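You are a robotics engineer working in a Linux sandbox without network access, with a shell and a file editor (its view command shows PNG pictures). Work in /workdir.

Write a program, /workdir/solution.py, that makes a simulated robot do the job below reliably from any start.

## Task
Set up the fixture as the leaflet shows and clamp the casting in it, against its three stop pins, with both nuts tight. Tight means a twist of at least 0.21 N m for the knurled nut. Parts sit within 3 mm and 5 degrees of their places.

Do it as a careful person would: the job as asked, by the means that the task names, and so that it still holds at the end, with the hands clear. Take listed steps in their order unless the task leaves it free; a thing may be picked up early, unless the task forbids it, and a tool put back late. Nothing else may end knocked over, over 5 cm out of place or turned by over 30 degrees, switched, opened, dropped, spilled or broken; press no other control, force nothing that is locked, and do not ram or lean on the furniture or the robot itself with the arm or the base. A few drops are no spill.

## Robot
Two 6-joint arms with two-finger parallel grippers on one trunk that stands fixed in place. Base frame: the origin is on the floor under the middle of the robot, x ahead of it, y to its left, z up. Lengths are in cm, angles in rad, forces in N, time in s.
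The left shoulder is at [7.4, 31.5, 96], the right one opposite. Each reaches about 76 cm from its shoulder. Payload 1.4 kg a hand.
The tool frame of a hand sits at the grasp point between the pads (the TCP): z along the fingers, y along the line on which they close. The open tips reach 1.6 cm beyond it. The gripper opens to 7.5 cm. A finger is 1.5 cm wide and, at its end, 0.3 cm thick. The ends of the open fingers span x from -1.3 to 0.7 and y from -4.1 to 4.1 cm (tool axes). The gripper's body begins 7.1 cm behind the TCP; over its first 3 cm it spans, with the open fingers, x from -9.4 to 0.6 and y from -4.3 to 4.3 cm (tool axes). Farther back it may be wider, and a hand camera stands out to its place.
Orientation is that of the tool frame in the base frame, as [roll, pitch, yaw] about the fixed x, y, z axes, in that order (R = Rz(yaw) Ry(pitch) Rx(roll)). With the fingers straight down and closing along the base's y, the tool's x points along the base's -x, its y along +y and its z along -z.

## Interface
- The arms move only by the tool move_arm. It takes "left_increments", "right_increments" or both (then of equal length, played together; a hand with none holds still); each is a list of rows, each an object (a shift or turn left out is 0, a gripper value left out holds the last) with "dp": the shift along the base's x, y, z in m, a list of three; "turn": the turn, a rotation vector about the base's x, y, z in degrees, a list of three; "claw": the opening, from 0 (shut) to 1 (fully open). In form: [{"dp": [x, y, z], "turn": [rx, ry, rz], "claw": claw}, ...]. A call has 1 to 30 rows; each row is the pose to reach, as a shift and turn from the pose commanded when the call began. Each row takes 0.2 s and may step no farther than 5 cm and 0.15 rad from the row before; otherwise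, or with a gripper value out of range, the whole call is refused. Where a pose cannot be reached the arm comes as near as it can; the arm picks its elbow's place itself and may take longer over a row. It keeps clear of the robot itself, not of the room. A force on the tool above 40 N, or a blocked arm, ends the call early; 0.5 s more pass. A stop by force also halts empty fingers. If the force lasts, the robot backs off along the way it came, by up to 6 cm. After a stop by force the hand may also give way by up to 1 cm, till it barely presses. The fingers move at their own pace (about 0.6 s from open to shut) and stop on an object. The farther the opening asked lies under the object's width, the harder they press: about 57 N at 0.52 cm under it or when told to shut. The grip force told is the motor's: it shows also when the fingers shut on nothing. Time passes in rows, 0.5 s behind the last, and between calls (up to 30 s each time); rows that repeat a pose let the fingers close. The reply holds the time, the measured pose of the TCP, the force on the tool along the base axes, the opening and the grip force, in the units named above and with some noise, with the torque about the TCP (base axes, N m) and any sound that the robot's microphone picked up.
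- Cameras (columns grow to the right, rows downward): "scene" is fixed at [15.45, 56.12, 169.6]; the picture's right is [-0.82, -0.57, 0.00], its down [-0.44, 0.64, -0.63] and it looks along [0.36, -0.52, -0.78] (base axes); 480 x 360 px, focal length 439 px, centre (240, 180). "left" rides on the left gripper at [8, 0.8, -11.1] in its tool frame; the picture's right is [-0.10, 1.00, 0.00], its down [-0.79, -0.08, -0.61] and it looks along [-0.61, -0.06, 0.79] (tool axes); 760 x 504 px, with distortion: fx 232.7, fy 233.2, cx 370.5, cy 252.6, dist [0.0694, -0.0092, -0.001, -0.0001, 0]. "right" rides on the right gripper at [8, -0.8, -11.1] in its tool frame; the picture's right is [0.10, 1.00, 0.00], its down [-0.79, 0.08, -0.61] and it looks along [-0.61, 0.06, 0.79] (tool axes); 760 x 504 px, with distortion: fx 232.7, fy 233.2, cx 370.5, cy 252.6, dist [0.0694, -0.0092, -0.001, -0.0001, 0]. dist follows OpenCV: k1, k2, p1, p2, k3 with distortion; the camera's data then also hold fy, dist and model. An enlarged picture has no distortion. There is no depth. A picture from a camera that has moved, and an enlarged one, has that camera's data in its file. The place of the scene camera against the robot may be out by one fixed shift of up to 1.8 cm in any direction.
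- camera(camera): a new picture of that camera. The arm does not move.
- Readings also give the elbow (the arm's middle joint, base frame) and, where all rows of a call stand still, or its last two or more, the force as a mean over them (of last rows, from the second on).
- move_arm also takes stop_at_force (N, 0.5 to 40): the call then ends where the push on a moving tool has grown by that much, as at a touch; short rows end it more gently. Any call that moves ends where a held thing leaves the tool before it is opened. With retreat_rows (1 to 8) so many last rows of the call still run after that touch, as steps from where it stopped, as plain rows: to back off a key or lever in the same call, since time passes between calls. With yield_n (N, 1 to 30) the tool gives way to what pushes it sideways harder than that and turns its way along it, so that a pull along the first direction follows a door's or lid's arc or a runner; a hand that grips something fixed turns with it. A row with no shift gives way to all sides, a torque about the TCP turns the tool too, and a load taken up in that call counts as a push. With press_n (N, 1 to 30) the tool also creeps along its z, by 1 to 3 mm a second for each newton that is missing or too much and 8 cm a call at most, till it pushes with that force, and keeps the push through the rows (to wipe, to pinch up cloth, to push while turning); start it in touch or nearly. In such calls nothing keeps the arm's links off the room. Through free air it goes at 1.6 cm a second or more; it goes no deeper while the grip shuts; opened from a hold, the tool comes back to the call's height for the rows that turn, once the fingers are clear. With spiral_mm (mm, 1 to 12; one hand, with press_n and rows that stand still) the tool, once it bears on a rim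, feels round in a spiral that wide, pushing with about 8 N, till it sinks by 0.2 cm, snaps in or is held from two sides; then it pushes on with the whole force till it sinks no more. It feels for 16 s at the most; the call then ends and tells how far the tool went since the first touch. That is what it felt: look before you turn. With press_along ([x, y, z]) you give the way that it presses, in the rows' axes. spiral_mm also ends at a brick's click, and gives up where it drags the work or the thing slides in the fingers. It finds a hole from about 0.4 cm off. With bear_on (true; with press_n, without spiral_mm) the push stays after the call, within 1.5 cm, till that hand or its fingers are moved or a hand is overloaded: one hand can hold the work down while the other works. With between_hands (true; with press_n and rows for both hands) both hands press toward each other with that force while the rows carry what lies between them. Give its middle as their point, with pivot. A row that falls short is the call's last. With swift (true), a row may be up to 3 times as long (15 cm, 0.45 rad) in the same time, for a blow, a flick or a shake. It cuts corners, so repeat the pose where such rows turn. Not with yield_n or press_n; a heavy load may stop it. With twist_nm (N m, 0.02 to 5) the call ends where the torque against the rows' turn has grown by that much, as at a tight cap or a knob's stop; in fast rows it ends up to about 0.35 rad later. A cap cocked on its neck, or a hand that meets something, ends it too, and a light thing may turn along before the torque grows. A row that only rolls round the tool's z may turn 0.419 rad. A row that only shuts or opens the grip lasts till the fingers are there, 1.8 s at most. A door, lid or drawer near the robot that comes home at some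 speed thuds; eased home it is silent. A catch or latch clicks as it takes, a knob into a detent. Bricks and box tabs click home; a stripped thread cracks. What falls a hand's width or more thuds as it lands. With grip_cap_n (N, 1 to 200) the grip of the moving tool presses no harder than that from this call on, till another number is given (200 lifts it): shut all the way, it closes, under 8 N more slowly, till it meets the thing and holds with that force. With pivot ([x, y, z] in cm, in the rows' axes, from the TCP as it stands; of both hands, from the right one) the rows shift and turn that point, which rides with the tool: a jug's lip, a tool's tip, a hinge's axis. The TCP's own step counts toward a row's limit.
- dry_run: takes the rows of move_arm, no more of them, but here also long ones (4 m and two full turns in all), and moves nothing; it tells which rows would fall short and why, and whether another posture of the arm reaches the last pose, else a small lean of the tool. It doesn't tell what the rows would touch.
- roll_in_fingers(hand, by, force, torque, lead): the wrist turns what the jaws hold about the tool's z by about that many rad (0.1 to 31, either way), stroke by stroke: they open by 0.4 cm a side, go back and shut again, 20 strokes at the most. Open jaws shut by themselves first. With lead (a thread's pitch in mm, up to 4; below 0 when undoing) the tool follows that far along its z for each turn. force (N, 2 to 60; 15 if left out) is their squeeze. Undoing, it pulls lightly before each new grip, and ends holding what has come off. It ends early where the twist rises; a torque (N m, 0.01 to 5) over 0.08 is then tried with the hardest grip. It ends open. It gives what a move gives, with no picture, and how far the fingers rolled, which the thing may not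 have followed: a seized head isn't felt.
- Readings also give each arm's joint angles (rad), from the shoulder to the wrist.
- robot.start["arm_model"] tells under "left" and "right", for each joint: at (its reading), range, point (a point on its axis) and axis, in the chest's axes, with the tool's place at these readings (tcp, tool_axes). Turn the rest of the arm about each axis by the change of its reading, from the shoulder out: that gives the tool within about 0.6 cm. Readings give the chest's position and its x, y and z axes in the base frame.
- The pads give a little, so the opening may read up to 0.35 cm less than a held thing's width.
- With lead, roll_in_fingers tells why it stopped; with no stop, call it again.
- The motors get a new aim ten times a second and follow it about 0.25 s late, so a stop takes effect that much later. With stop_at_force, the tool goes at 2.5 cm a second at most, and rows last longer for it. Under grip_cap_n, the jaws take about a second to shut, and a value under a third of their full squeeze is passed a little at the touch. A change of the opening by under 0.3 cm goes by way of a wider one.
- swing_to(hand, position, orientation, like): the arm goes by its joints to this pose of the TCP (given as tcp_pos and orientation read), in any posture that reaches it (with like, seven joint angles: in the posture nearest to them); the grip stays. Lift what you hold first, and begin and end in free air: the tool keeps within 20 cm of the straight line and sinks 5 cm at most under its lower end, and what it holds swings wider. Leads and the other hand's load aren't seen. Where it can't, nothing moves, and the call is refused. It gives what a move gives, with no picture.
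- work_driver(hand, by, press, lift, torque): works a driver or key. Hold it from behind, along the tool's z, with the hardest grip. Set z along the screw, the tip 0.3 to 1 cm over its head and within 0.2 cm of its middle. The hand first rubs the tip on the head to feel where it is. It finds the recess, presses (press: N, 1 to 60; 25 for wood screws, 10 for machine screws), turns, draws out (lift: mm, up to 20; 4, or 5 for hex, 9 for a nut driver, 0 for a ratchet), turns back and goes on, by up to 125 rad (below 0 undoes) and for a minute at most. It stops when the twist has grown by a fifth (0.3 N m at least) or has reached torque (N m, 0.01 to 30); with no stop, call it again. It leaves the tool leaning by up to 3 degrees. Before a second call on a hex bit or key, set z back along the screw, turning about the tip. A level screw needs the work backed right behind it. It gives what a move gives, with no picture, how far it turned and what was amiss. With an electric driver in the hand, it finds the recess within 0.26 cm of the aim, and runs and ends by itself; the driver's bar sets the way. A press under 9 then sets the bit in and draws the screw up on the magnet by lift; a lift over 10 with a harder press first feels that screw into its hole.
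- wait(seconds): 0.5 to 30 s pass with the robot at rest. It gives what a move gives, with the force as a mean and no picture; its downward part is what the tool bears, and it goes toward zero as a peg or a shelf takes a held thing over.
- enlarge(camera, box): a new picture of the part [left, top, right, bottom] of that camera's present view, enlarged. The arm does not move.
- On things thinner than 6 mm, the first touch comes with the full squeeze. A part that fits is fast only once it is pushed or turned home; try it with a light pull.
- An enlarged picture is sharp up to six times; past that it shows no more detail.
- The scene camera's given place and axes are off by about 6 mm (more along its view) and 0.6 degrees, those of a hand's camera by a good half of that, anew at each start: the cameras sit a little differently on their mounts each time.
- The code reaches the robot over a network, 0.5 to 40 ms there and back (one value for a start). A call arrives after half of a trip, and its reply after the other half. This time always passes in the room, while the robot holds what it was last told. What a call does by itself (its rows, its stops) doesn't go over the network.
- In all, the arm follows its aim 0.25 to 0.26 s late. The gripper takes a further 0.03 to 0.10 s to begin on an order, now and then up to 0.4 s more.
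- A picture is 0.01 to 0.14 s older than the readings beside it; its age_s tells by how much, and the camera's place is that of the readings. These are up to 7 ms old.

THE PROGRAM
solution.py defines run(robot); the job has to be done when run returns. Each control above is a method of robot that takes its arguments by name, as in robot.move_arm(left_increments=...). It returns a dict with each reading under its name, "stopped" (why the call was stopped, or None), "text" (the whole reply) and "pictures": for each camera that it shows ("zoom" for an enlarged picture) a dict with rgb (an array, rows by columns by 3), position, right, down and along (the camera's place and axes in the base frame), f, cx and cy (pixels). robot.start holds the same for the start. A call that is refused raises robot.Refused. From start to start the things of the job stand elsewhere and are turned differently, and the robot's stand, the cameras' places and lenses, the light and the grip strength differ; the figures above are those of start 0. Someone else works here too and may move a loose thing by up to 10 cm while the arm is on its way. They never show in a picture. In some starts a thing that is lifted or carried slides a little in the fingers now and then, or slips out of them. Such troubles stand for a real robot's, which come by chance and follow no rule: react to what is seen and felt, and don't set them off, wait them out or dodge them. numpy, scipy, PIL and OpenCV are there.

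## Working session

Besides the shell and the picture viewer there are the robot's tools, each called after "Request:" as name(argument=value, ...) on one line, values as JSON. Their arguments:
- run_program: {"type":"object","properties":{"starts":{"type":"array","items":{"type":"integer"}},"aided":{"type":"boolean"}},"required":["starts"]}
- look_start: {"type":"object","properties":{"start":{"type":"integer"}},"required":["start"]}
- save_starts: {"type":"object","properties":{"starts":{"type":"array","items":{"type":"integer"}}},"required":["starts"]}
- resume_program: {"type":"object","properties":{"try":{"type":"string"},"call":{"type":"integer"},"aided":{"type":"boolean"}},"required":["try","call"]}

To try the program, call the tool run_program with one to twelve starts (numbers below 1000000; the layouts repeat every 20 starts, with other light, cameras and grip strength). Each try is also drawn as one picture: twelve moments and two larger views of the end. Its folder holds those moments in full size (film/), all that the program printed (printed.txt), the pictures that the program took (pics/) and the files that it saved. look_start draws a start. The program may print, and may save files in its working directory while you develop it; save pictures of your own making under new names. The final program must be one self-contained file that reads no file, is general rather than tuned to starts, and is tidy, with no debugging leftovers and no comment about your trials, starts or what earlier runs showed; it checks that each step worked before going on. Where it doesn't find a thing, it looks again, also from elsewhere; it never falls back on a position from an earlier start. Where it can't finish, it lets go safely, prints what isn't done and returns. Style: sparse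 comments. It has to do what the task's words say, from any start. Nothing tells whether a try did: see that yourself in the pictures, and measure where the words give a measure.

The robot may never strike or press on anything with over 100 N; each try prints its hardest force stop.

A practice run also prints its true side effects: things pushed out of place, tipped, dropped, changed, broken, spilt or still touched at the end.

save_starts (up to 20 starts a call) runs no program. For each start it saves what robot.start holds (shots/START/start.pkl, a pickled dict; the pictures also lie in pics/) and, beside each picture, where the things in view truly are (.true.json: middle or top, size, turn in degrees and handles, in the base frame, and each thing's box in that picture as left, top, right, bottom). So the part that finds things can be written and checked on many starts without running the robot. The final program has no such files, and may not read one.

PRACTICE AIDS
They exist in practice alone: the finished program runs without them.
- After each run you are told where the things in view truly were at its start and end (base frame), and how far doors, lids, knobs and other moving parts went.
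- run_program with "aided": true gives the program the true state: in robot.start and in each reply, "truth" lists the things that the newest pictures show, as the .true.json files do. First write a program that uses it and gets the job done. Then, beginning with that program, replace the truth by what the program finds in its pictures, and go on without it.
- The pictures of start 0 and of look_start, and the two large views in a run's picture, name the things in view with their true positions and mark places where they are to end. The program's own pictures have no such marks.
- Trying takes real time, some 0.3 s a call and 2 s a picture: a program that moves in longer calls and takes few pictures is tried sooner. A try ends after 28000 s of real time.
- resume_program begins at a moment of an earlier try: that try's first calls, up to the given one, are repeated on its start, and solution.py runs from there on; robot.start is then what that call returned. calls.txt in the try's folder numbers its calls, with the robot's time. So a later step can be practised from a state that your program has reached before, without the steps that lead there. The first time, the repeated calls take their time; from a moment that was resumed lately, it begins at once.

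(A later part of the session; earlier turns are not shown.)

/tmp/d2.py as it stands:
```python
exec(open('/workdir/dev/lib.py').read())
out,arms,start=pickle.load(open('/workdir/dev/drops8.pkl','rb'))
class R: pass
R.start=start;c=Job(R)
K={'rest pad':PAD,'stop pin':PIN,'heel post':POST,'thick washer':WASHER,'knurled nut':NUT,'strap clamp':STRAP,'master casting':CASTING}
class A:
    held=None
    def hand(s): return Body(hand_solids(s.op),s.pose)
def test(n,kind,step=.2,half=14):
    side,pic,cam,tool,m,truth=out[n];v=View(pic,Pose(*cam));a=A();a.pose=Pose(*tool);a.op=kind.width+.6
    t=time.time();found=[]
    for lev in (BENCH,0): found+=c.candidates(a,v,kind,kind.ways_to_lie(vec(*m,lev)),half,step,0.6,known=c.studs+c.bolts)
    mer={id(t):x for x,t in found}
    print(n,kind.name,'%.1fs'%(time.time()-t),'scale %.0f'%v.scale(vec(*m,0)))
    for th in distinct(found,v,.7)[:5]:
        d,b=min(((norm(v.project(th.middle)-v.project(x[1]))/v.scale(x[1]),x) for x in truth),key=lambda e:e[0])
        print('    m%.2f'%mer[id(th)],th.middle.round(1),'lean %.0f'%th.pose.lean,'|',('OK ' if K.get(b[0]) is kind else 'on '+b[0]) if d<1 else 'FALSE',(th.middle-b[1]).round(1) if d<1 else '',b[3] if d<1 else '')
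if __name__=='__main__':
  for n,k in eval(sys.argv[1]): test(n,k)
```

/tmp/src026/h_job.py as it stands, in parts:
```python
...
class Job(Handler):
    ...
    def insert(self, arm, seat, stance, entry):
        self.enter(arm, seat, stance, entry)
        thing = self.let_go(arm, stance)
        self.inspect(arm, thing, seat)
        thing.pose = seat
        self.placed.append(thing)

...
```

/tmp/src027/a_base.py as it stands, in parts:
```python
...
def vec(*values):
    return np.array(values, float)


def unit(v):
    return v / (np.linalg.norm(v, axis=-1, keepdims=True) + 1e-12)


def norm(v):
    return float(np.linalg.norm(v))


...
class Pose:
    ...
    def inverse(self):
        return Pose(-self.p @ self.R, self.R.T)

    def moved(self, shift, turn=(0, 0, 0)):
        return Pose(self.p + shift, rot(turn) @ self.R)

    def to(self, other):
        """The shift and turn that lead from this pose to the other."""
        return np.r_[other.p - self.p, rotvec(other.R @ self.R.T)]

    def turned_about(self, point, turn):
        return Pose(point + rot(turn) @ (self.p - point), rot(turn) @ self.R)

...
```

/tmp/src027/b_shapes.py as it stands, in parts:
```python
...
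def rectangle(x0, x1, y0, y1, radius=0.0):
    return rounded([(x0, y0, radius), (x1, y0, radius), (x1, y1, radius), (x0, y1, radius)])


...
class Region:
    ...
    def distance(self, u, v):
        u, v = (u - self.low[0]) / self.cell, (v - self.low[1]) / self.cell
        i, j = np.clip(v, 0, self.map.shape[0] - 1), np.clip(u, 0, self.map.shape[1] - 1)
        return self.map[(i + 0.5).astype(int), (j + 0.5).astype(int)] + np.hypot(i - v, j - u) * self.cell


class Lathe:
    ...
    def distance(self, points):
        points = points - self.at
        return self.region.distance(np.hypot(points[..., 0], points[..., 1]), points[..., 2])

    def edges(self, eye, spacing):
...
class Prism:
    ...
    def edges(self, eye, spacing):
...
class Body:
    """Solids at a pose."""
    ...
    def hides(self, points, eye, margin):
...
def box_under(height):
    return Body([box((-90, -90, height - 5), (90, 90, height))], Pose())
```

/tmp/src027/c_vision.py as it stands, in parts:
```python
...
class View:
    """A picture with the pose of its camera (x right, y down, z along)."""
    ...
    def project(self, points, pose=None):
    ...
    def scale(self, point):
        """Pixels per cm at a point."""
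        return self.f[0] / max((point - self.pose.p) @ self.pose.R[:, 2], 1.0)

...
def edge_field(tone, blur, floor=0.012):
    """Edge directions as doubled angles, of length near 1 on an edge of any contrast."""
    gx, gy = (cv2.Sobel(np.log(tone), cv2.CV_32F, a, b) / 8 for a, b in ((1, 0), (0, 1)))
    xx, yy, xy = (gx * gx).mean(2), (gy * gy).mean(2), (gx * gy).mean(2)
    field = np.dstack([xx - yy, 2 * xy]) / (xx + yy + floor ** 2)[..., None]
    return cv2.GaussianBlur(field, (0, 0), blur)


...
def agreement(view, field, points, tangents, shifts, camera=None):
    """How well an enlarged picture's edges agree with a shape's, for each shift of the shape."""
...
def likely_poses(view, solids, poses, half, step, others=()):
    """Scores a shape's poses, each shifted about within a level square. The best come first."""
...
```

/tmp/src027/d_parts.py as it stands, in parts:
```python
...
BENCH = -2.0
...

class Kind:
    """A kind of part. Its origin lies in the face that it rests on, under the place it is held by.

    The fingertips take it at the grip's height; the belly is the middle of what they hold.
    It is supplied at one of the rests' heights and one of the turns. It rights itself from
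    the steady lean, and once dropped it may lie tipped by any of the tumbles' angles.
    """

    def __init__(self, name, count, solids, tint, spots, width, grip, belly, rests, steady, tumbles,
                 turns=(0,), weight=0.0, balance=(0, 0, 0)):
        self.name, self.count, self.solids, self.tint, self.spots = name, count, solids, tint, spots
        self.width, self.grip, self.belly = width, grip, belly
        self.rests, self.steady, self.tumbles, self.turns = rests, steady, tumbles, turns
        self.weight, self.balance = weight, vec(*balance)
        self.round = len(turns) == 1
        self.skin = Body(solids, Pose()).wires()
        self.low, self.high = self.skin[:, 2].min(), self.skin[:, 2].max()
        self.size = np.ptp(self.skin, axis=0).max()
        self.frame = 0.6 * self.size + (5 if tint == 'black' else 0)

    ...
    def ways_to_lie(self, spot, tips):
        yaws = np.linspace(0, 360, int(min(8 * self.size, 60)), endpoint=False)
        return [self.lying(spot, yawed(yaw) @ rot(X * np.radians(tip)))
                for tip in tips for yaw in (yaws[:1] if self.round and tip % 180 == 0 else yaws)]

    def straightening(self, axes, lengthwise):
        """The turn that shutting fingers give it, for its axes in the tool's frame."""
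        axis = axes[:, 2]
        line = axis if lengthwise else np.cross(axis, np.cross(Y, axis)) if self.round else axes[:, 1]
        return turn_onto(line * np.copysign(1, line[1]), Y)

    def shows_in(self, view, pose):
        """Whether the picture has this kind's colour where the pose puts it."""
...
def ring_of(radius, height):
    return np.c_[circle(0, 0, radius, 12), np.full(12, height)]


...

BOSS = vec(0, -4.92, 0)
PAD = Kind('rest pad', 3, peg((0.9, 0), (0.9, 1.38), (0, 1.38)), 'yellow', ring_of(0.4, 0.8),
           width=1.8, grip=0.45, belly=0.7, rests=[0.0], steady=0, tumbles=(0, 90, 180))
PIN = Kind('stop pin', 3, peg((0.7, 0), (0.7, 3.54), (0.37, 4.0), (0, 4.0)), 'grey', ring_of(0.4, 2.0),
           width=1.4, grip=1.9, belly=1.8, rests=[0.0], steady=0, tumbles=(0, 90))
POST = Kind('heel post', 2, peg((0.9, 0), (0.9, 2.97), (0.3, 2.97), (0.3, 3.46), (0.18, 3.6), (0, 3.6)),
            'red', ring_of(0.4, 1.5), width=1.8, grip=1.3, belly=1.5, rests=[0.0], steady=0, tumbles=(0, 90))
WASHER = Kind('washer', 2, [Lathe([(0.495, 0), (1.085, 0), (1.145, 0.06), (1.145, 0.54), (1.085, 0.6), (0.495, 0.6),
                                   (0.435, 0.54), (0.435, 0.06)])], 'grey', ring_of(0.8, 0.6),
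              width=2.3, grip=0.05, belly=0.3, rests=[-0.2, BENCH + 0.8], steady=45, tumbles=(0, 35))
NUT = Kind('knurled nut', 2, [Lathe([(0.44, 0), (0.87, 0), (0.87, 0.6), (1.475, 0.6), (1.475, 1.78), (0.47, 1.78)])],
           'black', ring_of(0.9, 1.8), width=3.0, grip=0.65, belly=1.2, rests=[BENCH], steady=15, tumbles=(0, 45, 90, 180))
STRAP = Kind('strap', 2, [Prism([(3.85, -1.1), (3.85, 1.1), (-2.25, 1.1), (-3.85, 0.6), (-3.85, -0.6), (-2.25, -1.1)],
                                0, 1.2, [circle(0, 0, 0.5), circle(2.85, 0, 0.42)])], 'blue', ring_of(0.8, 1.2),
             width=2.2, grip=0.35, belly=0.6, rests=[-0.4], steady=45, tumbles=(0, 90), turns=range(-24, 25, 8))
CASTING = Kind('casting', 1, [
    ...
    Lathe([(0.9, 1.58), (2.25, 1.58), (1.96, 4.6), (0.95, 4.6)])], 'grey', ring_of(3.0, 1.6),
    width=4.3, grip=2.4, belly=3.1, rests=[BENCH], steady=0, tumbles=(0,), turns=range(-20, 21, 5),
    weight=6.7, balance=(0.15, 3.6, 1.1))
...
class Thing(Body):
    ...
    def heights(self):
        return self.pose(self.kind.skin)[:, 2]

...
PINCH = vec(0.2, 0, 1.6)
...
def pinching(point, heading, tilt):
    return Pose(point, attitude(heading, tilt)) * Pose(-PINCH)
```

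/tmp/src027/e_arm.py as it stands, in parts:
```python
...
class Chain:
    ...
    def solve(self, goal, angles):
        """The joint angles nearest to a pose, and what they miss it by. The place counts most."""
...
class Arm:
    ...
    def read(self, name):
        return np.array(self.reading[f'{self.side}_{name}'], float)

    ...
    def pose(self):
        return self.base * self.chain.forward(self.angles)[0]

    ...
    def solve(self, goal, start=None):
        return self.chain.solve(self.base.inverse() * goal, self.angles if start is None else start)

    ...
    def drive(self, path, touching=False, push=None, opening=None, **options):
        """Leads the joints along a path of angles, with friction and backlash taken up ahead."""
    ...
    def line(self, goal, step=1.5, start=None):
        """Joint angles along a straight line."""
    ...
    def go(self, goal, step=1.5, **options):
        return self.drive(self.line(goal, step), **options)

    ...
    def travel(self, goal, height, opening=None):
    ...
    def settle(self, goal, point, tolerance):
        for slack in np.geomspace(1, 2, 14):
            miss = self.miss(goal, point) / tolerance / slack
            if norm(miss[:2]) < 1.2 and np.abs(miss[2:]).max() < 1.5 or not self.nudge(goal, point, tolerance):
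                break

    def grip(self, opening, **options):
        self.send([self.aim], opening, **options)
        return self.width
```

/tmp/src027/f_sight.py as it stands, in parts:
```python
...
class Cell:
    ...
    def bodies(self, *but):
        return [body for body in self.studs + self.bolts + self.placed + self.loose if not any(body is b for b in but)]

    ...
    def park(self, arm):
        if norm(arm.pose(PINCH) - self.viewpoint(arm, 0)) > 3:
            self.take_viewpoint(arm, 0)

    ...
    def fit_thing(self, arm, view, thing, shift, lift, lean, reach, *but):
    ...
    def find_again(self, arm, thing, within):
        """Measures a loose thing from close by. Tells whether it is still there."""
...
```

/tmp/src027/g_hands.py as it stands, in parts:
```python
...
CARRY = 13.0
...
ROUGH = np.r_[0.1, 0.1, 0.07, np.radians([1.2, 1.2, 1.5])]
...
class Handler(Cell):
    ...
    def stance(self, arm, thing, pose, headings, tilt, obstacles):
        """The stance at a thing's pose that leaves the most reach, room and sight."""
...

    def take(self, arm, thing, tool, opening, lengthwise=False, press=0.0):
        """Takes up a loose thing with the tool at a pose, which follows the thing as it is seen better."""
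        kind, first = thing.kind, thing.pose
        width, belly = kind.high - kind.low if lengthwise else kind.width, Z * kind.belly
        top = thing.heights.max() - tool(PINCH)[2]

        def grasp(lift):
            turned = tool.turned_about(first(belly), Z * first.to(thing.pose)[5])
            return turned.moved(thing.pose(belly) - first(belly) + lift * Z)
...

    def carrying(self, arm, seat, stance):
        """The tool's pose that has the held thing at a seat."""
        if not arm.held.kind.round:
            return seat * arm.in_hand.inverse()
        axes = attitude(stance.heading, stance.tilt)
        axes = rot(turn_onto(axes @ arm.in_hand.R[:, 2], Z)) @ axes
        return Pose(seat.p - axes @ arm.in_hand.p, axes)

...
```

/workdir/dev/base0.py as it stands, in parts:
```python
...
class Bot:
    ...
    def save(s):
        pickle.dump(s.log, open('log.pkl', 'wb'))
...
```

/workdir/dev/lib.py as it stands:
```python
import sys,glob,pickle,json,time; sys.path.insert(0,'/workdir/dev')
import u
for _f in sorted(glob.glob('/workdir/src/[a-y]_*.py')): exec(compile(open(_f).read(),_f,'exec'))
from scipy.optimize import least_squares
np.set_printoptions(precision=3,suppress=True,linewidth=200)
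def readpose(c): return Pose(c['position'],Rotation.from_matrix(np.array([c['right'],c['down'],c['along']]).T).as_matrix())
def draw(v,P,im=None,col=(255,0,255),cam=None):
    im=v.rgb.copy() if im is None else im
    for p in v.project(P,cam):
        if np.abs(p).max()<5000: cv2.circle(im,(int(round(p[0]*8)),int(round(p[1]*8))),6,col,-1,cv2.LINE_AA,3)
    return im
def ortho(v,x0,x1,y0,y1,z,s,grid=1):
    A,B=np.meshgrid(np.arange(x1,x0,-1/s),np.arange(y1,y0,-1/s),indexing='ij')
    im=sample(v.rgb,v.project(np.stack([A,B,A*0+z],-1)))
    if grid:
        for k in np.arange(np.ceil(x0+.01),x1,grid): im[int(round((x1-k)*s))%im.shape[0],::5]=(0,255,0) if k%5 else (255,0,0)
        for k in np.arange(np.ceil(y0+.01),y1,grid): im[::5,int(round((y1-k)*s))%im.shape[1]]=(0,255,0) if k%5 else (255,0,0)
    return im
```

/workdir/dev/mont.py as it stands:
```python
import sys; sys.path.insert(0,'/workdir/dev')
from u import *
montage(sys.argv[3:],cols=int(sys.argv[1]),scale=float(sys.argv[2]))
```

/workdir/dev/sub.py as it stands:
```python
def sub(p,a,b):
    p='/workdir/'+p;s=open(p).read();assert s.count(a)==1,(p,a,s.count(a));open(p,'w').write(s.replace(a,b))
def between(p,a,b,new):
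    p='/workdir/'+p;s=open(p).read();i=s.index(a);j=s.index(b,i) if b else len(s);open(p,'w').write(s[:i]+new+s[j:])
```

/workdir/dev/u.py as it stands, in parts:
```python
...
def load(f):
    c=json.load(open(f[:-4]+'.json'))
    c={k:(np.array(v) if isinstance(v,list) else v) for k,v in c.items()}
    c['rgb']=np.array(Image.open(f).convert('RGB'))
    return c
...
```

```bash
cd /workdir; python3 - <<'E'
import pickle,glob,os
d='runs/027_start8'
start,log=pickle.load(open(d+'/log.pkl','rb'))
pics=sorted((f for f in glob.glob(d+'/pics/*.png') if '/000_' not in f),key=lambda f:int(os.path.basename(f).split('_')[0]))
pics=pics[len(pics)-sum(len(l[2].get('pictures') or ()) for l in log):]
m={}
for n,l in enumerate(log,1):
    for c in (l[2].get('pictures') or ()): m[n]=pics.pop(0)
print([m[n] for n in (103,106,108,140)])
os.system('python3 dev/mont.py 2 0.8 '+' '.join([d+'/o_103.jpg',d+'/o_106.jpg',m[108],m[140]]))
E
cat dev/pic.py
```

```text
['runs/027_start8/pics/126_zoom.png', 'runs/027_start8/pics/129_zoom.png', 'runs/027_start8/pics/132_zoom.png', 'runs/027_start8/pics/169_zoom.png']
import sys,glob,os,pickle
sys.path.insert(0,'/workdir/dev')
def pics(d):
    start,log=pickle.load(open(d+'/log.pkl','rb'))
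    P=sorted((f for f in glob.glob(d+'/pics/*.png') if '/000_' not in f),key=lambda f:int(os.path.basename(f).split('_')[0]))
    return dict(zip([n+1 for n,l in enumerate(log) if l[2].get('pictures')],P))
if __name__=='__main__':
    import u
    P=pics(sys.argv[1]);u.montage([P[int(n)] for n in sys.argv[4:]],cols=int(sys.argv[2]),scale=float(sys.argv[3]))
```

View /tmp/m.png

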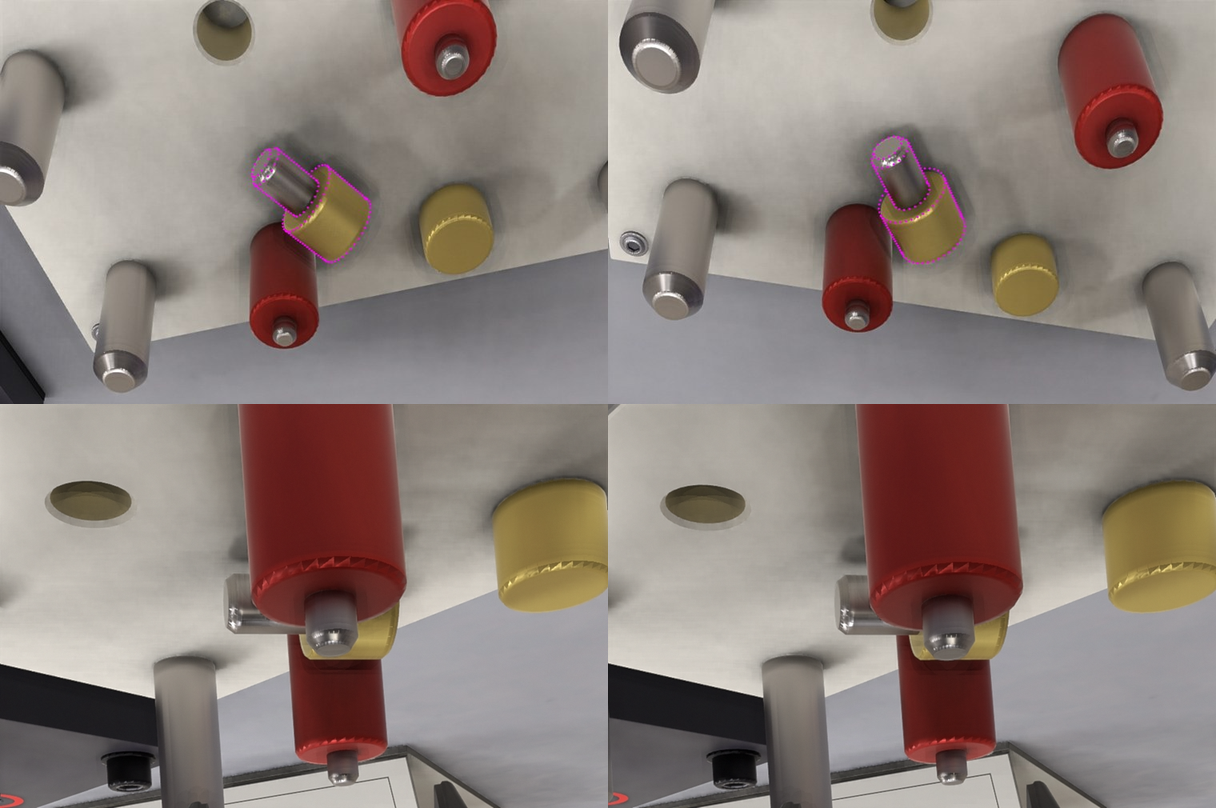

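```bash
cd /workdir; python3 - <<'E'
exec(open('dev/sub.py').read())
# --- kinds: holds
sub('src/d_parts.py','''class Kind:
    """A kind of part. Its origin lies in the face that it rests on, under the place it is held by.

    The fingertips take it at the grip's height; the belly is the middle of what they hold.
''','''class Hold:
    """A place on a part's axis to take it by, with the fingers shutting across the axis or along it."""

    def __init__(self, height, width, lengthwise=False):
        self.point, self.width, self.lengthwise = height * Z, width, lengthwise


class Kind:
    """A kind of part. Its origin lies in the face that it rests on, under the place it is held by.

    Standing, it is taken by the first of its holds (height, width), with the fingertips at the grip's height.
''')
sub('src/d_parts.py','''    def __init__(self, name, count, solids, tint, spots, width, grip, belly, rests, steady, tumbles,
                 turns=(0,), weight=0.0, balance=(0, 0, 0)):
        self.name, self.count, self.solids, self.tint, self.spots = name, count, solids, tint, spots
        self.width, self.grip, self.belly = width, grip, belly
''','''    def __init__(self, name, count, solids, tint, spots, holds, grip, rests, steady, tumbles,
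                 turns=(0,), weight=0.0, balance=(0, 0, 0)):
        self.name, self.count, self.solids, self.tint, self.spots = name, count, solids, tint, spots
        self.width, self.grip = holds[0][1], grip
''')
sub('src/d_parts.py','''        self.frame = 0.6''','''        self.holds = [Hold(*hold) for hold in holds] + [Hold((self.low + self.high) / 2, self.high - self.low, True)]
        self.frame = 0.6''')
sub('src/d_parts.py',"width=1.8, grip=0.45, belly=0.7, rests=[0.0], steady=0, tumbles=(0, 90, 180))","holds=[(0.7, 1.8), BY_SPIGOT], grip=0.45, rests=[0.0], steady=0, tumbles=(0, 90, 180))")
sub('src/d_parts.py',"width=1.4, grip=1.9, belly=1.8, rests","holds=[(1.8, 1.4), (0.5, 1.4), (3.0, 1.4), BY_SPIGOT], grip=1.9, rests")
sub('src/d_parts.py',"'red', ring_of(0.4, 1.5), width=1.8, grip=1.3, belly=1.5, rests","'red', ring_of(0.4, 1.5),\n            holds=[(1.5, 1.8), (0.4, 1.8), (2.6, 1.8), BY_SPIGOT], grip=1.3, rests")
sub('src/d_parts.py',"width=2.3, grip=0.05, belly=0.3, rests","holds=[(0.3, 2.3)], grip=0.05, rests")
sub('src/d_parts.py',"ring_of(0.9, 1.8), width=3.0, grip=0.65, belly=1.2, rests","ring_of(0.9, 1.8),\n           holds=[(1.2, 3.0)], grip=0.65, rests")
sub('src/d_parts.py',"width=2.2, grip=0.35, belly=0.6, rests","holds=[(0.6, 2.2)], grip=0.35, rests")
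sub('src/d_parts.py',"width=4.3, grip=2.4, belly=3.1, rests","holds=[(3.1, 4.3)], grip=2.4, rests")
sub('src/d_parts.py',"BOSS = vec(0, -4.92, 0)\n","BOSS = vec(0, -4.92, 0)\nBY_SPIGOT = (-0.85, 0.97)\n")
# --- take
between('src/g_hands.py',"    def take(self","    def carrying(",'''    def hidden(self, arm, thing, tool):
        """Whether other things would screen a thing from the camera, with the tool at a pose."""
        points, eye = thing.pose(thing.kind.skin), (tool * arm.mount).p
        return np.any([body.hides(points, eye, 0) for body in self.bodies(thing)], 0).mean() > 0.4

    def take(self, arm, thing, tool, opening, hold, press=0.0):
        """Takes up a loose thing with the tool at a pose, which follows the thing as it is seen better."""
        kind, first = thing.kind, thing.pose
        top = thing.heights.max() - tool(PINCH)[2]

        def grasp(lift):
            turned = tool.turned_about(first(hold.point), Z * first.to(thing.pose)[5])
            return turned.moved(thing.pose(hold.point) - first(hold.point) + lift * Z)

        self.park(arm.other)
        lift = next((top + lift for lift in (2.5, 5, 7.5) if not self.hidden(arm, thing, grasp(top + lift))), top + 10)
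        arm.travel(grasp(lift), CARRY, opening)
        if not self.find_again(arm, thing, 1.8):
            return False
        over = grasp(top + 0.7)
        arm.drive(arm.line(over) + arm.line(grasp(0.6), 0.8, arm.solve(over)[0]))
        if not self.hidden(arm, thing, arm.pose) and not self.find_again(arm, thing, 0.4):
            return False
        arm.settle(grasp(0), PINCH, ROUGH)
        if press:
            arm.go(grasp(0), push=(PINCH, -press * Z))
        in_hand = arm.pose.inverse() * thing.pose
        if abs(arm.grip(0) - hold.width + 0.15) > 0.5:
            arm.grip(opening)
            return False
        in_hand = in_hand.turned_about(in_hand(hold.point), kind.straightening(in_hand.R, hold.lengthwise))
        in_hand = in_hand.moved(-Y * in_hand(hold.point)[1])
        self.loose.remove(thing)
        arm.held, arm.in_hand, arm.clasp, arm.load = thing, in_hand, arm.width, kind.weight
        arm.go(arm.pose.moved(2.5 * Z), 0.7, touching=True)
        return True

    def pick(self, arm, thing, stance):
        tool = pinching(thing.pose(Z * thing.kind.grip), stance.heading, stance.tilt)
        return self.take(arm, thing, tool, stance.opening, thing.kind.holds[0])

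''')
E
cat > /tmp/t3.py <<'E'
__name__='x';exec(open('/tmp/d2.py').read())
print(len(out))
for n,o in enumerate(out): print(n,o[0],o[4],o[1]['rgb'].shape,[(x[0][:9],np.round(x[1],1).tolist(),x[3]) for x in o[5]][:0])
print(out[-1][5])
E
python3 /tmp/t3.py | tail -60 | cut -c1-1500
```

```text
45Traceback (most recent call last):
  File "/tmp/t3.py", line 3, in <module>
    for n,o in enumerate(out): print(n,o[0],o[4],o[1]['rgb'].shape,[(x[0][:9],np.round(x[1],1).tolist(),x[3]) for x in o[5]][:0])
                                       ~^^^
TypeError: 'int' object is not subscriptable
```

```bash
cd /workdir; cat > /tmp/t3.py <<'E'
__name__='x';exec(open('/tmp/d2.py').read())
for n,o in out.items(): print(n,o[0],o[4],o[1]['rgb'].shape,end=' | ')
for n in (list(out)[3],list(out)[-16]): print();print(n,[(x[0][:9],np.round(x[1],1).tolist(),x[2],x[3]) for x in out[n][5]])
E
python3 /tmp/t3.py | cut -c1-2500
```

```text
33 left (2, 26) (505, 760, 3) | 48 left (2, 26) (505, 760, 3) | 63 left (2, 26) (505, 760, 3) | 80 left (2, 26) (505, 760, 3) | 95 left (2, 26) (505, 760, 3) | 110 left (2, 26) (505, 760, 3) | 126 left (2, 26) (505, 760, 3) | 145 left (2, 26) (505, 760, 3) | 160 left (2, 26) (505, 760, 3) | 187 left (2, 26) (505, 760, 3) | 203 left (2, 26) (505, 760, 3) | 220 left (2, 26) (505, 760, 3) | 237 right (2, -26) (505, 760, 3) | 254 right (2, -26) (505, 760, 3) | 270 right (2, -26) (505, 760, 3) | 276 left (-6, 26) (505, 760, 3) | 277 left (10, 26) (505, 760, 3) | 278 left (0, 0) (505, 760, 3) | 281 left (-6, 26) (505, 760, 3) | 282 left (10, 26) (505, 760, 3) | 283 left (0, 0) (505, 760, 3) | 286 left (-6, 26) (505, 760, 3) | 287 left (10, 26) (505, 760, 3) | 288 left (0, 0) (505, 760, 3) | 291 left (-6, 26) (505, 760, 3) | 292 left (10, 26) (505, 760, 3) | 293 left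 (0, 0) (505, 760, 3) | 296 left (-6, 26) (505, 760, 3) | 297 left (10, 26) (505, 760, 3) | 298 left (0, 0) (505, 760, 3) | 302 right (-6, -26) (505, 760, 3) | 303 right (10, -26) (505, 760, 3) | 304 right (0, 0) (505, 760, 3) | 307 right (-6, -26) (505, 760, 3) | 308 right (10, -26) (505, 760, 3) | 309 right (0, 0) (505, 760, 3) | 312 right (-6, -26) (505, 760, 3) | 313 right (10, -26) (505, 760, 3) | 314 right (0, 0) (505, 760, 3) | 317 right (-6, -26) (505, 760, 3) | 318 right (10, -26) (505, 760, 3) | 319 right (0, 0) (505, 760, 3) | 322 right (-6, -26) (505, 760, 3) | 323 right (10, -26) (505, 760, 3) | 324 right (0, 0) (505, 760, 3) | 
80 [('rest pad', [15.7, 24.8, -1.1], -116.0, 90), ('rest pad', [2.8, 14.4, -1.1], -171.0, 90), ('rest pad', [-55.5, 16.7, -70.5], -79.0, 90), ('stop pin', [6.7, 31.7, 1.3], -90.0, 0), ('stop pin', [6.8, 18.3, 1.3], -90.0, 0), ('stop pin', [3.5, 19.1, 0.7], 154.0, 90), ('heel post', [1.3, 27.2, 1.1], -90.0, 0), ('heel post', [6.7, 22.8, 1.1], -93.0, 0), ('master ca', [-3.9, -25.2, 0.3], -84.0, 0), ('strap cla', [3.2, -38.6, 0.2], -89.0, 0), ('thick was', [1.4, 39.5, 0.1], -90.0, 0), ('strap cla', [4.1, -44.1, 0.2], -82.0, 0), ('thick was', [6.6, 39.5, 0.1], -90.0, 0), ('knurled n', [-14.2, 17.1, -1.1], -109.0, 0), ('knurled n', [-4.4, 18.4, -1.1], -96.0, 0), ('leaflet', [25.6, -10.6, 11.3], -109.0, 0)]

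298 [('rest pad', [15.7, 24.8, -1.1], -116.0, 90), ('rest pad', [2.5, 14.4, -1.2], -148.0, 73), ('stop pin', [5.9, 26.4, 0.7], -32.0, 90), ('stop pin', [4.5, 13.2, -0.8], 89.0, 73), ('stop pin', [3.9, 18.9, 0.7], 154.0, 90), ('heel post', [7.6, 17.2, 2.5], -93.0, 0), ('heel post', [14.8, 17.7, -1.1], -107.0, 90), ('master ca', [-0.8, -17.5, 1.6], -87.0, 9), ('strap cla', [-5.5, -16.0, -1.4], -44.0, 0), ('thick was', [-14.9, 36.3, -1.7], 8.0, 0), ('strap cla', [-2.8, -15.1, 1.8], -139.0, 9), ('thick was', [3.0, 27.9, 0.3], -140.0, 180), ('knurled n', [-0.1, -2.7, 0.9], 71.0, 180), ('knurled n', [-6.4, 6.1, 0.9], -111.0, 0), ('leaflet', [25.6, -10.6, 11.3], -109.0, 0)]
```

```bash
cd /workdir; cat > /tmp/t4.py <<'E'
__name__='x';exec(open('/tmp/d2.py').read())
c.blocks.append(Body([Prism(rectangle(-1.0,9.0,16,34),BENCH,0)],Pose()))
def cand(self, arm, view, kind, poses, half, step, lift, apart=1.0, others=(), known=()):
        found, tried = [], []
        step=step * max(1, kind.size / 4) ** 0.5
        field=edge_field(view.tone,max(0.55*step*view.scale(poses[0].p),0.7))
        fine=edge_field(view.tone,1.0)
        for score, pose in likely_poses(view, kind.solids, poses, half, step, others):
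            thing = Thing(kind, pose)
            middle = thing.middle
            beyond = middle[None] + 3 * unit(middle - view.pose.p)
            if (any(norm(middle - point) < apart and axis @ pose.R[:, 2] > 0.96 for point, axis in tried)
                    or not kind.shows_in(view, pose) or any(body.hides(beyond, view.pose.p, 0)[0] for body in known)):
                continue
            tried.append((middle, pose.R[:, 2]))
            fit = self.fit_thing(arm, view, thing, max(lift, 0.3), lift, 0.01 + 0.1 * (lift - 0.1), 0.25)
            th=Thing(kind,fit.pose);p,t=th.edges(view.pose.p,.15)
            s2,s3=(agreement(view,f,th.pose(p),t@th.pose.R.T,np.zeros((1,3)))[0] for f in (field,fine))
            gap=min(b.distance(th.pose(kind.skin)).min() for b in c.blocks+[box_under(BENCH)])
            found.append((fit.support,score,s2,s3,gap,th))
            if len(tried) > 7:
                break
        return found
def test(n,kind,step=.19,half=14):
    side,pic,cam,tool,m,truth=out[n];v=View(pic,Pose(*cam));a=A();a.pose=Pose(*tool);a.op=7.5
    found=[]
    for lev in (BENCH,0): found+=cand(c,a,v,kind,kind.ways_to_lie(vec(*m,lev),kind.tumbles),half,step,0.6,known=c.studs+c.bolts)
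    rows=[]
    for su,s1,s2,s3,gap,th in found:
        d,b=min(((norm(v.project(th.middle)-v.project(x[1]))/v.scale(x[1]),x) for x in truth),key=lambda e:e[0])
        ok=K.get(b[0]) is kind and d<.6 and min(abs(th.pose.lean-b[3]),abs(th.pose.lean+b[3]-180) if kind in(WASHER,STRAP) else 99)<20
        rows.append((n,kind.name,'OK' if ok and norm(th.middle-b[1])<1.3 else 'DEPTH' if ok else 'same' if d<1.5 and K.get(b[0]) is kind else 'FALSE',su,s1,s2,s3,gap,th.pose.lean,tuple(np.round(b[1],1)) if d<1.5 else tuple(th.middle.round())))
    return rows
rows=[]
for n in eval(sys.argv[1]):
    for k in (PAD,PIN,POST,WASHER,NUT,STRAP): rows+=test(n,k)
pickle.dump(rows,open(sys.argv[2],'wb'))
E
time (python3 /tmp/t4.py "[276,277,278,281,282]" /tmp/ra.pkl & python3 /tmp/t4.py "[283,286,287,288,304]" /tmp/rb.pkl; wait)
cat > /tmp/t5.py <<'E'
import pickle,numpy as np
rows=pickle.load(open('/tmp/ra.pkl','rb'))+pickle.load(open('/tmp/rb.pkl','rb'))
for k in sorted({r[1] for r in rows}):
    print(k)
    for nm,f in (('su+s1',lambda r:r[3]+r[4]),('su+s2',lambda r:r[3]+r[5]),('su+s3',lambda r:r[3]+r[6])):
        best={}
        for r in rows:
            if r[1]==k and r[2]=='OK': best[r[0],r[-1]]=max(best.get((r[0],r[-1]),0),f(r))
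        print('  ',nm,'OK',np.round(sorted(best.values()),2),'FALSE',np.round(sorted(f(r) for r in rows if r[1]==k and r[2]=='FALSE')[-6:],2),'same',np.round(sorted(f(r) for r in rows if r[1]==k and r[2]=='same')[-3:],2))
    print('   gaps OK',np.round([r[7] for r in rows if r[1]==k and r[2]=='OK'],1),'DEPTH',np.round([r[7] for r in rows if r[1]==k and r[2]=='DEPTH'],1))
E
python3 /tmp/t5.py
```

```text
heel post
   su+s1 OK [1.2  1.23 1.28 1.3  1.33 1.34 1.36] FALSE [0.48 0.52 0.6  0.6  0.62 0.64] same [0.84 0.85 0.87]
   su+s2 OK [1.23 1.3  1.38 1.41 1.42 1.42 1.42] FALSE [0.45 0.46 0.54 0.58 0.6  0.63] same [0.93 0.94 0.96]
   su+s3 OK [1.41 1.49 1.56 1.58 1.62 1.62 1.63] FALSE [0.47 0.5  0.58 0.59 0.64 0.65] same [0.98 1.04 1.05]
   gaps OK [-0.4 -0.2 -0.1 -0.1 -0.1 -0.2 -0.2 -0.2 -0.2 -0.2] DEPTH [-0.8 -0.5  1.4  0.9 -0.8  1.1  1.   1.1]
knurled nut
   su+s1 OK [1.1  1.12 1.2  1.21 1.22 1.26 1.32] FALSE [1.09 1.1  1.11 1.18 1.2  1.22] same [1.11 1.11 1.17]
   su+s2 OK [1.12 1.13 1.23 1.24 1.27 1.28 1.35] FALSE [1.04 1.04 1.05 1.08 1.09 1.09] same [1.17 1.18 1.28]
   su+s3 OK [1.23 1.25 1.38 1.38 1.4  1.41 1.49] FALSE [1.06 1.08 1.1  1.12 1.13 1.17] same [1.25 1.3  1.4 ]
   gaps OK [ 0.   0.2  0.1  0.3  0.4 -0.1 -0.1] DEPTH [-1.  -1.  -0.9 -1. ]
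rest pad
   su+s1 OK [0.65 0.77 0.8  0.97 1.18 1.29] FALSE [0.62 0.64 0.68 0.72 0.75 0.76] same [0.89 0.91 0.94]
   su+s2 OK [0.62 0.75 0.76 0.96 1.26 1.33] FALSE [0.58 0.59 0.6  0.71 0.81 0.84] same [0.93 0.95 1.  ]
   su+s3 OK [0.67 0.79 0.82 1.05 1.42 1.49] FALSE [0.62 0.64 0.68 0.76 0.89 0.95] same [1.02 1.06 1.15]
   gaps OK [-0.1  0.1 -0.1 -0.   0.  -0.2  0.  -0.1 -0.  -0.   0.1 -0.1 -0.  -0.
 -0.1] DEPTH [ 0.1  0.2  2.1  2.   2.   0.   0.2  0.3  2.1  2.   0.3  2.   0.1  0.1
  1.9  2.   2.  -0.1  2. ]
stop pin
   su+s1 OK [0.75 0.75 0.77 0.83 0.83 0.86 0.9  0.92 1.05 1.05 1.07 1.13 1.15 1.27
 1.28 1.31] FALSE [0.95 1.   1.   1.03 1.04 1.08] same [0.79 0.8  0.83]
   su+s2 OK [0.85 0.85 0.87 0.97 0.97 0.99 1.   1.03 1.17 1.24 1.26 1.26 1.32 1.4
 1.42 1.44] FALSE [1.01 1.02 1.04 1.07 1.13 1.16] same [0.87 0.89 0.92]
   su+s3 OK [0.86 0.88 0.94 1.05 1.07 1.09 1.1  1.11 1.29 1.35 1.38 1.38 1.44 1.59
 1.61 1.66] FALSE [1.09 1.11 1.13 1.14 1.15 1.19] same [0.92 0.98 1.02]
   gaps OK [-0.3 -0.2  0.1  0.1 -0.2  0.1 -0.2 -0.3 -0.3 -0.3 -0.2 -0.2 -0.1 -0.2
 -0.1 -0.1 -0.  -0.1 -0.2 -0.2  0.  -0.2 -0.2  0.  -0.1 -0.1 -0.  -0.1
 -0.4] DEPTH [-1.  -1.  -1.  -1.  -1.  -1.   0.6 -1.  -1.  -1.  -1.  -1. ]
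strap
   su+s1 OK [] FALSE [0.46 0.51 0.52 0.53 0.54 0.62] same [0.67 0.68 0.93]
   su+s2 OK [] FALSE [0.41 0.49 0.5  0.52 0.53 0.56] same [0.66 0.73 0.87]
   su+s3 OK [] FALSE [0.43 0.53 0.56 0.57 0.58 0.59] same [0.71 0.8  0.96]
   gaps OK [] DEPTH [-1.]
washer
   su+s1 OK [1.21 1.26 1.31 1.34 1.35] FALSE [1.26 1.29 1.47 1.53 1.57 1.57] same [1.08 1.12 1.18]
   su+s2 OK [1.33 1.39 1.4  1.41 1.45] FALSE [1.18 1.19 1.38 1.48 1.53 1.54] same [1.19 1.19 1.21]
   su+s3 OK [1.47 1.56 1.57 1.59 1.61] FALSE [1.24 1.25 1.38 1.63 1.67 1.69] same [1.29 1.3  1.31]
   gaps OK [0.2 0.2 0.2 0.2 0.  1. ] DEPTH [-1.  -1.  -0.9 -1. ]
real	3m41.407s
user	6m59.978s
sys	0m2.669s
```

```bash
cd /workdir; cat >> /tmp/t5.py <<'E'
for r in sorted(rows,key=lambda r:(r[1],-r[3]-r[6])):
    if r[2] in('FALSE','same') and r[3]+r[6]>1.1 or r[1]=='strap' and r[2]!='FALSE' or r[2]=='OK' and r[3]+r[6]<1.1 and r[1]!='rest pad': print(r[:3],np.round(r[3:9],2),np.array(r[9]))
E
python3 /tmp/t5.py | tail -n +33; python3 - <<'E'
import pickle,sys
sys.path.insert(0,'/workdir/dev')
from PIL import Image
out=pickle.load(open('/workdir/dev/drops8.pkl','rb'))[0]
for n in (277,278,282,304): Image.fromarray(out[n][1]['rgb']).save('/tmp/p%d.png'%n)
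E
python3 dev/mont.py 2 0.9 /tmp/p277.png /tmp/p278.png /tmp/p282.png /tmp/p304.png
```

```text
washer
   su+s1 OK [1.21 1.26 1.31 1.34 1.35] FALSE [1.26 1.29 1.47 1.53 1.57 1.57] same [1.08 1.12 1.18]
   su+s2 OK [1.33 1.39 1.4  1.41 1.45] FALSE [1.18 1.19 1.38 1.48 1.53 1.54] same [1.19 1.19 1.21]
   su+s3 OK [1.47 1.56 1.57 1.59 1.61] FALSE [1.24 1.25 1.38 1.63 1.67 1.69] same [1.29 1.3  1.31]
   gaps OK [0.2 0.2 0.2 0.2 0.  1. ] DEPTH [-1.  -1.  -0.9 -1. ]
(282, 'heel post', 'OK') [ 4.400e-01  2.600e-01  3.500e-01  4.600e-01 -5.000e-02  9.116e+01] [14.8 17.7 -1.1]
(282, 'heel post', 'OK') [ 4.200e-01  2.800e-01  3.100e-01  3.700e-01 -7.000e-02  8.867e+01] [14.8 17.7 -1.1]
(283, 'knurled nut', 'same') [ 0.75  0.42  0.53  0.66 -0.03  0.21] [-0.1 -2.7  0.9]
(304, 'knurled nut', 'same') [ 0.63  0.47  0.55  0.67 -0.03  1.56] [-0.1 -2.7  0.9]
(304, 'knurled nut', 'same') [ 0.66  0.43  0.51  0.59 -1.    3.05] [-0.1 -2.7  0.9]
(278, 'knurled nut', 'same') [0.65 0.44 0.48 0.6  0.13 2.49] [-0.1 -2.7  0.9]
(278, 'knurled nut', 'same') [ 0.62  0.44  0.48  0.57 -1.    2.44] [-0.1 -2.7  0.9]
(288, 'knurled nut', 'same') [ 0.71  0.4   0.39  0.48 -0.    4.03] [-0.1 -2.7  0.9]
(277, 'knurled nut', 'FALSE') [ 0.6   0.38  0.48  0.57  2.28 45.3 ] [15.7 24.8 -1.1]
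(288, 'knurled nut', 'same') [ 0.65  0.42  0.43  0.52 -0.96  1.52] [-0.1 -2.7  0.9]
(286, 'knurled nut', 'FALSE') [ 0.77  0.41  0.32  0.36 -1.   45.53] [ 3.  27.9  0.3]
(283, 'knurled nut', 'FALSE') [ 7.600e-01  4.400e-01  3.300e-01  3.600e-01 -2.000e-02  4.202e+01] [ -5. -11.   1.]
(304, 'knurled nut', 'same') [ 0.59  0.39  0.45  0.53 -0.17 44.95] [-0.1 -2.7  0.9]
(281, 'rest pad', 'same') [ 0.63  0.31  0.37  0.52 -0.11  0.86] [ 2.5 14.4 -1.2]
(286, 'stop pin', 'FALSE') [ 0.79  0.24  0.37  0.39 -0.9  89.1 ] [-6. 12. -1.]
(286, 'stop pin', 'FALSE') [0.6  0.29 0.4  0.54 0.22 0.98] [-14.9  36.3  -1.7]
(286, 'stop pin', 'FALSE') [0.59 0.28 0.4  0.54 1.47 4.12] [-14.9  36.3  -1.7]
(281, 'stop pin', 'FALSE') [ 0.84  0.24  0.29  0.29 -0.92 89.71] [-9. 12. -1.]
(278, 'stop pin', 'FALSE') [5.500e-01 2.800e-01 4.800e-01 5.600e-01 5.000e-02 8.702e+01] [ -1. -14.  -1.]
(283, 'stop pin', 'OK') [ 0.62  0.28  0.37  0.47 -0.15 88.51] [ 4.5 13.2 -0.8]
(277, 'stop pin', 'OK') [ 0.52  0.25  0.45  0.55 -0.16 88.12] [ 3.9 18.9  0.7]
(282, 'stop pin', 'OK') [5.300e-01 3.000e-01 4.400e-01 5.200e-01 4.000e-02 8.937e+01] [ 3.9 18.9  0.7]
(276, 'stop pin', 'OK') [4.800e-01 2.900e-01 4.700e-01 5.500e-01 8.000e-02 9.031e+01] [ 5.9 26.4  0.7]
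(281, 'stop pin', 'OK') [ 0.5   0.34  0.49  0.53 -0.2  89.63] [ 3.9 18.9  0.7]
(282, 'stop pin', 'OK') [ 0.47  0.3   0.47  0.55 -0.16 90.98] [ 3.9 18.9  0.7]
(277, 'stop pin', 'OK') [ 0.5   0.33  0.42  0.51 -0.33 91.37] [ 3.9 18.9  0.7]
(281, 'stop pin', 'OK') [ 4.900e-01  2.400e-01  4.400e-01  5.100e-01 -2.000e-02  9.186e+01] [ 3.9 18.9  0.7]
(276, 'stop pin', 'OK') [5.300e-01 2.600e-01 4.200e-01 4.600e-01 7.000e-02 8.992e+01] [ 5.9 26.4  0.7]
(283, 'stop pin', 'OK') [ 0.56  0.25  0.35  0.39  0.   89.52] [ 4.5 13.2 -0.8]
(282, 'stop pin', 'OK') [ 0.48  0.27  0.37  0.46 -0.2  88.47] [ 4.5 13.2 -0.8]
(286, 'stop pin', 'OK') [ 0.44  0.25  0.45  0.47 -0.   89.13] [ 3.9 18.9  0.7]
(278, 'stop pin', 'OK') [ 0.51  0.27  0.36  0.37 -0.25 91.88] [ 4.5 13.2 -0.8]
(276, 'stop pin', 'OK') [ 0.44  0.26  0.39  0.44  0.13 89.96] [ 3.9 18.9  0.7]
(277, 'stop pin', 'OK') [ 0.5   0.27  0.34  0.38 -0.26 90.38] [ 5.9 26.4  0.7]
(277, 'stop pin', 'OK') [ 0.46  0.28  0.39  0.4  -0.25 91.04] [ 4.5 13.2 -0.8]
(281, 'stop pin', 'OK') [ 4.400e-01  2.500e-01  3.700e-01  4.100e-01 -8.000e-02  8.813e+01] [ 3.9 18.9  0.7]
(276, 'stop pin', 'OK') [ 0.43  0.26  0.35  0.39 -0.18 87.92] [ 3.9 18.9  0.7]
(281, 'stop pin', 'OK') [ 3.90e-01  2.40e-01  2.50e-01  2.80e-01 -5.00e-02  9.12e+01] [ 3.9 18.9  0.7]
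(304, 'strap', 'DEPTH') [ 0.49  0.37  0.41  0.51 -0.97  3.47] [ -2.8 -15.1   1.8]
(304, 'strap', 'same') [ 0.58  0.35  0.28  0.38 -0.96 90.28] [ -2.8 -15.1   1.8]
(304, 'strap', 'same') [ 0.46  0.22  0.27  0.34  0.   80.24] [ -2.8 -15.1   1.8]
(283, 'strap', 'same') [4.400e-01 2.300e-01 2.100e-01 2.600e-01 1.000e-02 8.913e+01] [ -5.5 -16.   -1.4]
(304, 'strap', 'same') [ 3.500e-01  2.900e-01  2.900e-01  3.500e-01 -4.000e-02  9.529e+01] [ -2.8 -15.1   1.8]
(304, 'strap', 'same') [0.29 0.23 0.31 0.37 0.19 1.87] [ -2.8 -15.1   1.8]
(304, 'strap', 'same') [ 0.32  0.31  0.27  0.3  -0.99 89.78] [ -2.8 -15.1   1.8]
(304, 'strap', 'same') [ 0.28  0.28  0.27  0.31 -0.93 93.16] [ -2.8 -15.1   1.8]
(304, 'strap', 'same') [ 0.27  0.23  0.21  0.25 -0.93 89.89] [ -2.8 -15.1   1.8]
(304, 'strap', 'same') [2.600e-01 2.000e-01 1.600e-01 1.600e-01 6.000e-02 8.983e+01] [ -2.8 -15.1   1.8]
(278, 'washer', 'FALSE') [ 0.91  0.66  0.63  0.78  1.02 34.58] [13. -8.  1.]
(278, 'washer', 'FALSE') [ 0.9   0.67  0.64  0.78  1.29 34.63] [14. -7.  1.]
(278, 'washer', 'FALSE') [ 0.88  0.66  0.6   0.76  1.54 34.63] [14. -6.  1.]
(286, 'washer', 'FALSE') [ 0.72  0.74  0.65  0.66 -0.15 43.42] [ 3.9 18.9  0.7]
(286, 'washer', 'same') [ 0.57  0.55  0.62  0.74 -0.35 34.07] [-14.9  36.3  -1.7]
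(286, 'washer', 'same') [ 0.62  0.56  0.59  0.68  1.62 35.27] [-14.9  36.3  -1.7]
(286, 'washer', 'same') [ 5.60e-01  5.20e-01  6.30e-01  7.30e-01 -2.00e-02  2.94e+01] [-14.9  36.3  -1.7]
(286, 'washer', 'same') [ 0.54  0.5   0.63  0.73 -0.13 27.88] [-14.9  36.3  -1.7]
(286, 'washer', 'FALSE') [ 0.68  0.55  0.5   0.56  0.72 42.67] [ 4.5 13.2 -0.8]
(287, 'washer', 'FALSE') [ 0.5   0.64  0.68  0.74 -0.11 44.15] [ 5.9 26.4  0.7]
(278, 'washer', 'FALSE') [ 0.53  0.76  0.64  0.68 -0.1  36.84] [ -2. -10.   1.]
(287, 'washer', 'FALSE') [ 0.57  0.57  0.54  0.62  0.11 30.6 ] [22. 12. -1.]
(281, 'washer', 'same') [ 0.56  0.45  0.52  0.62 -0.12 36.9 ] [ 3.  27.9  0.3]
(283, 'washer', 'FALSE') [ 0.39  0.66  0.7   0.8  -0.05 31.43] [-10.   4.   1.]
(286, 'washer', 'same') [ 0.51  0.54  0.59  0.66  1.76 36.45] [-14.9  36.3  -1.7]
(283, 'washer', 'FALSE') [ 0.46  0.6   0.67  0.71 -0.61  0.86] [ 5.  3. -2.]
(278, 'washer', 'FALSE') [ 5.300e-01  7.200e-01  6.100e-01  6.300e-01 -1.000e-02  3.645e+01] [ -3. -10.   1.]
(286, 'washer', 'FALSE') [ 0.45  0.69  0.68  0.69 -0.16 42.97] [ 3.9 18.9  0.7]
(288, 'washer', 'FALSE') [ 0.51  0.61  0.56  0.64 -0.   37.34] [ 14. -11.  -1.]
(276, 'washer', 'same') [ 0.54  0.43  0.49  0.6  -0.05 36.61] [ 3.  27.9  0.3]
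(277, 'washer', 'same') [ 0.53  0.41  0.51  0.61 -0.19 34.72] [ 3.  27.9  0.3]
(288, 'washer', 'FALSE') [ 0.39  0.61  0.6   0.74  1.56 31.41] [14. -1.  1.]
(278, 'washer', 'FALSE') [ 0.45  0.65  0.62  0.68  0.08 34.18] [ 14. -12.  -1.]
(283, 'washer', 'FALSE') [ 0.41  0.58  0.67  0.71 -0.11  3.51] [4. 4. 0.]
(304, 'washer', 'FALSE') [ 0.7   0.56  0.36  0.42 -0.07 36.16] [ 4.5 13.2 -0.8]
(278, 'washer', 'FALSE') [ 0.42  0.74  0.65  0.7   0.1  35.7 ] [ 1. -8.  1.]
(304, 'washer', 'FALSE') [ 0.44  0.54  0.62  0.68 -0.55  0.16] [ 1. -5. -2.]
(282, 'washer', 'same') [ 0.54  0.4   0.49  0.57 -0.23 32.11] [ 3.  27.9  0.3]
(286, 'washer', 'OK') [0.   0.59 0.69 0.78 0.96 1.32] [-14.9  36.3  -1.7]
```

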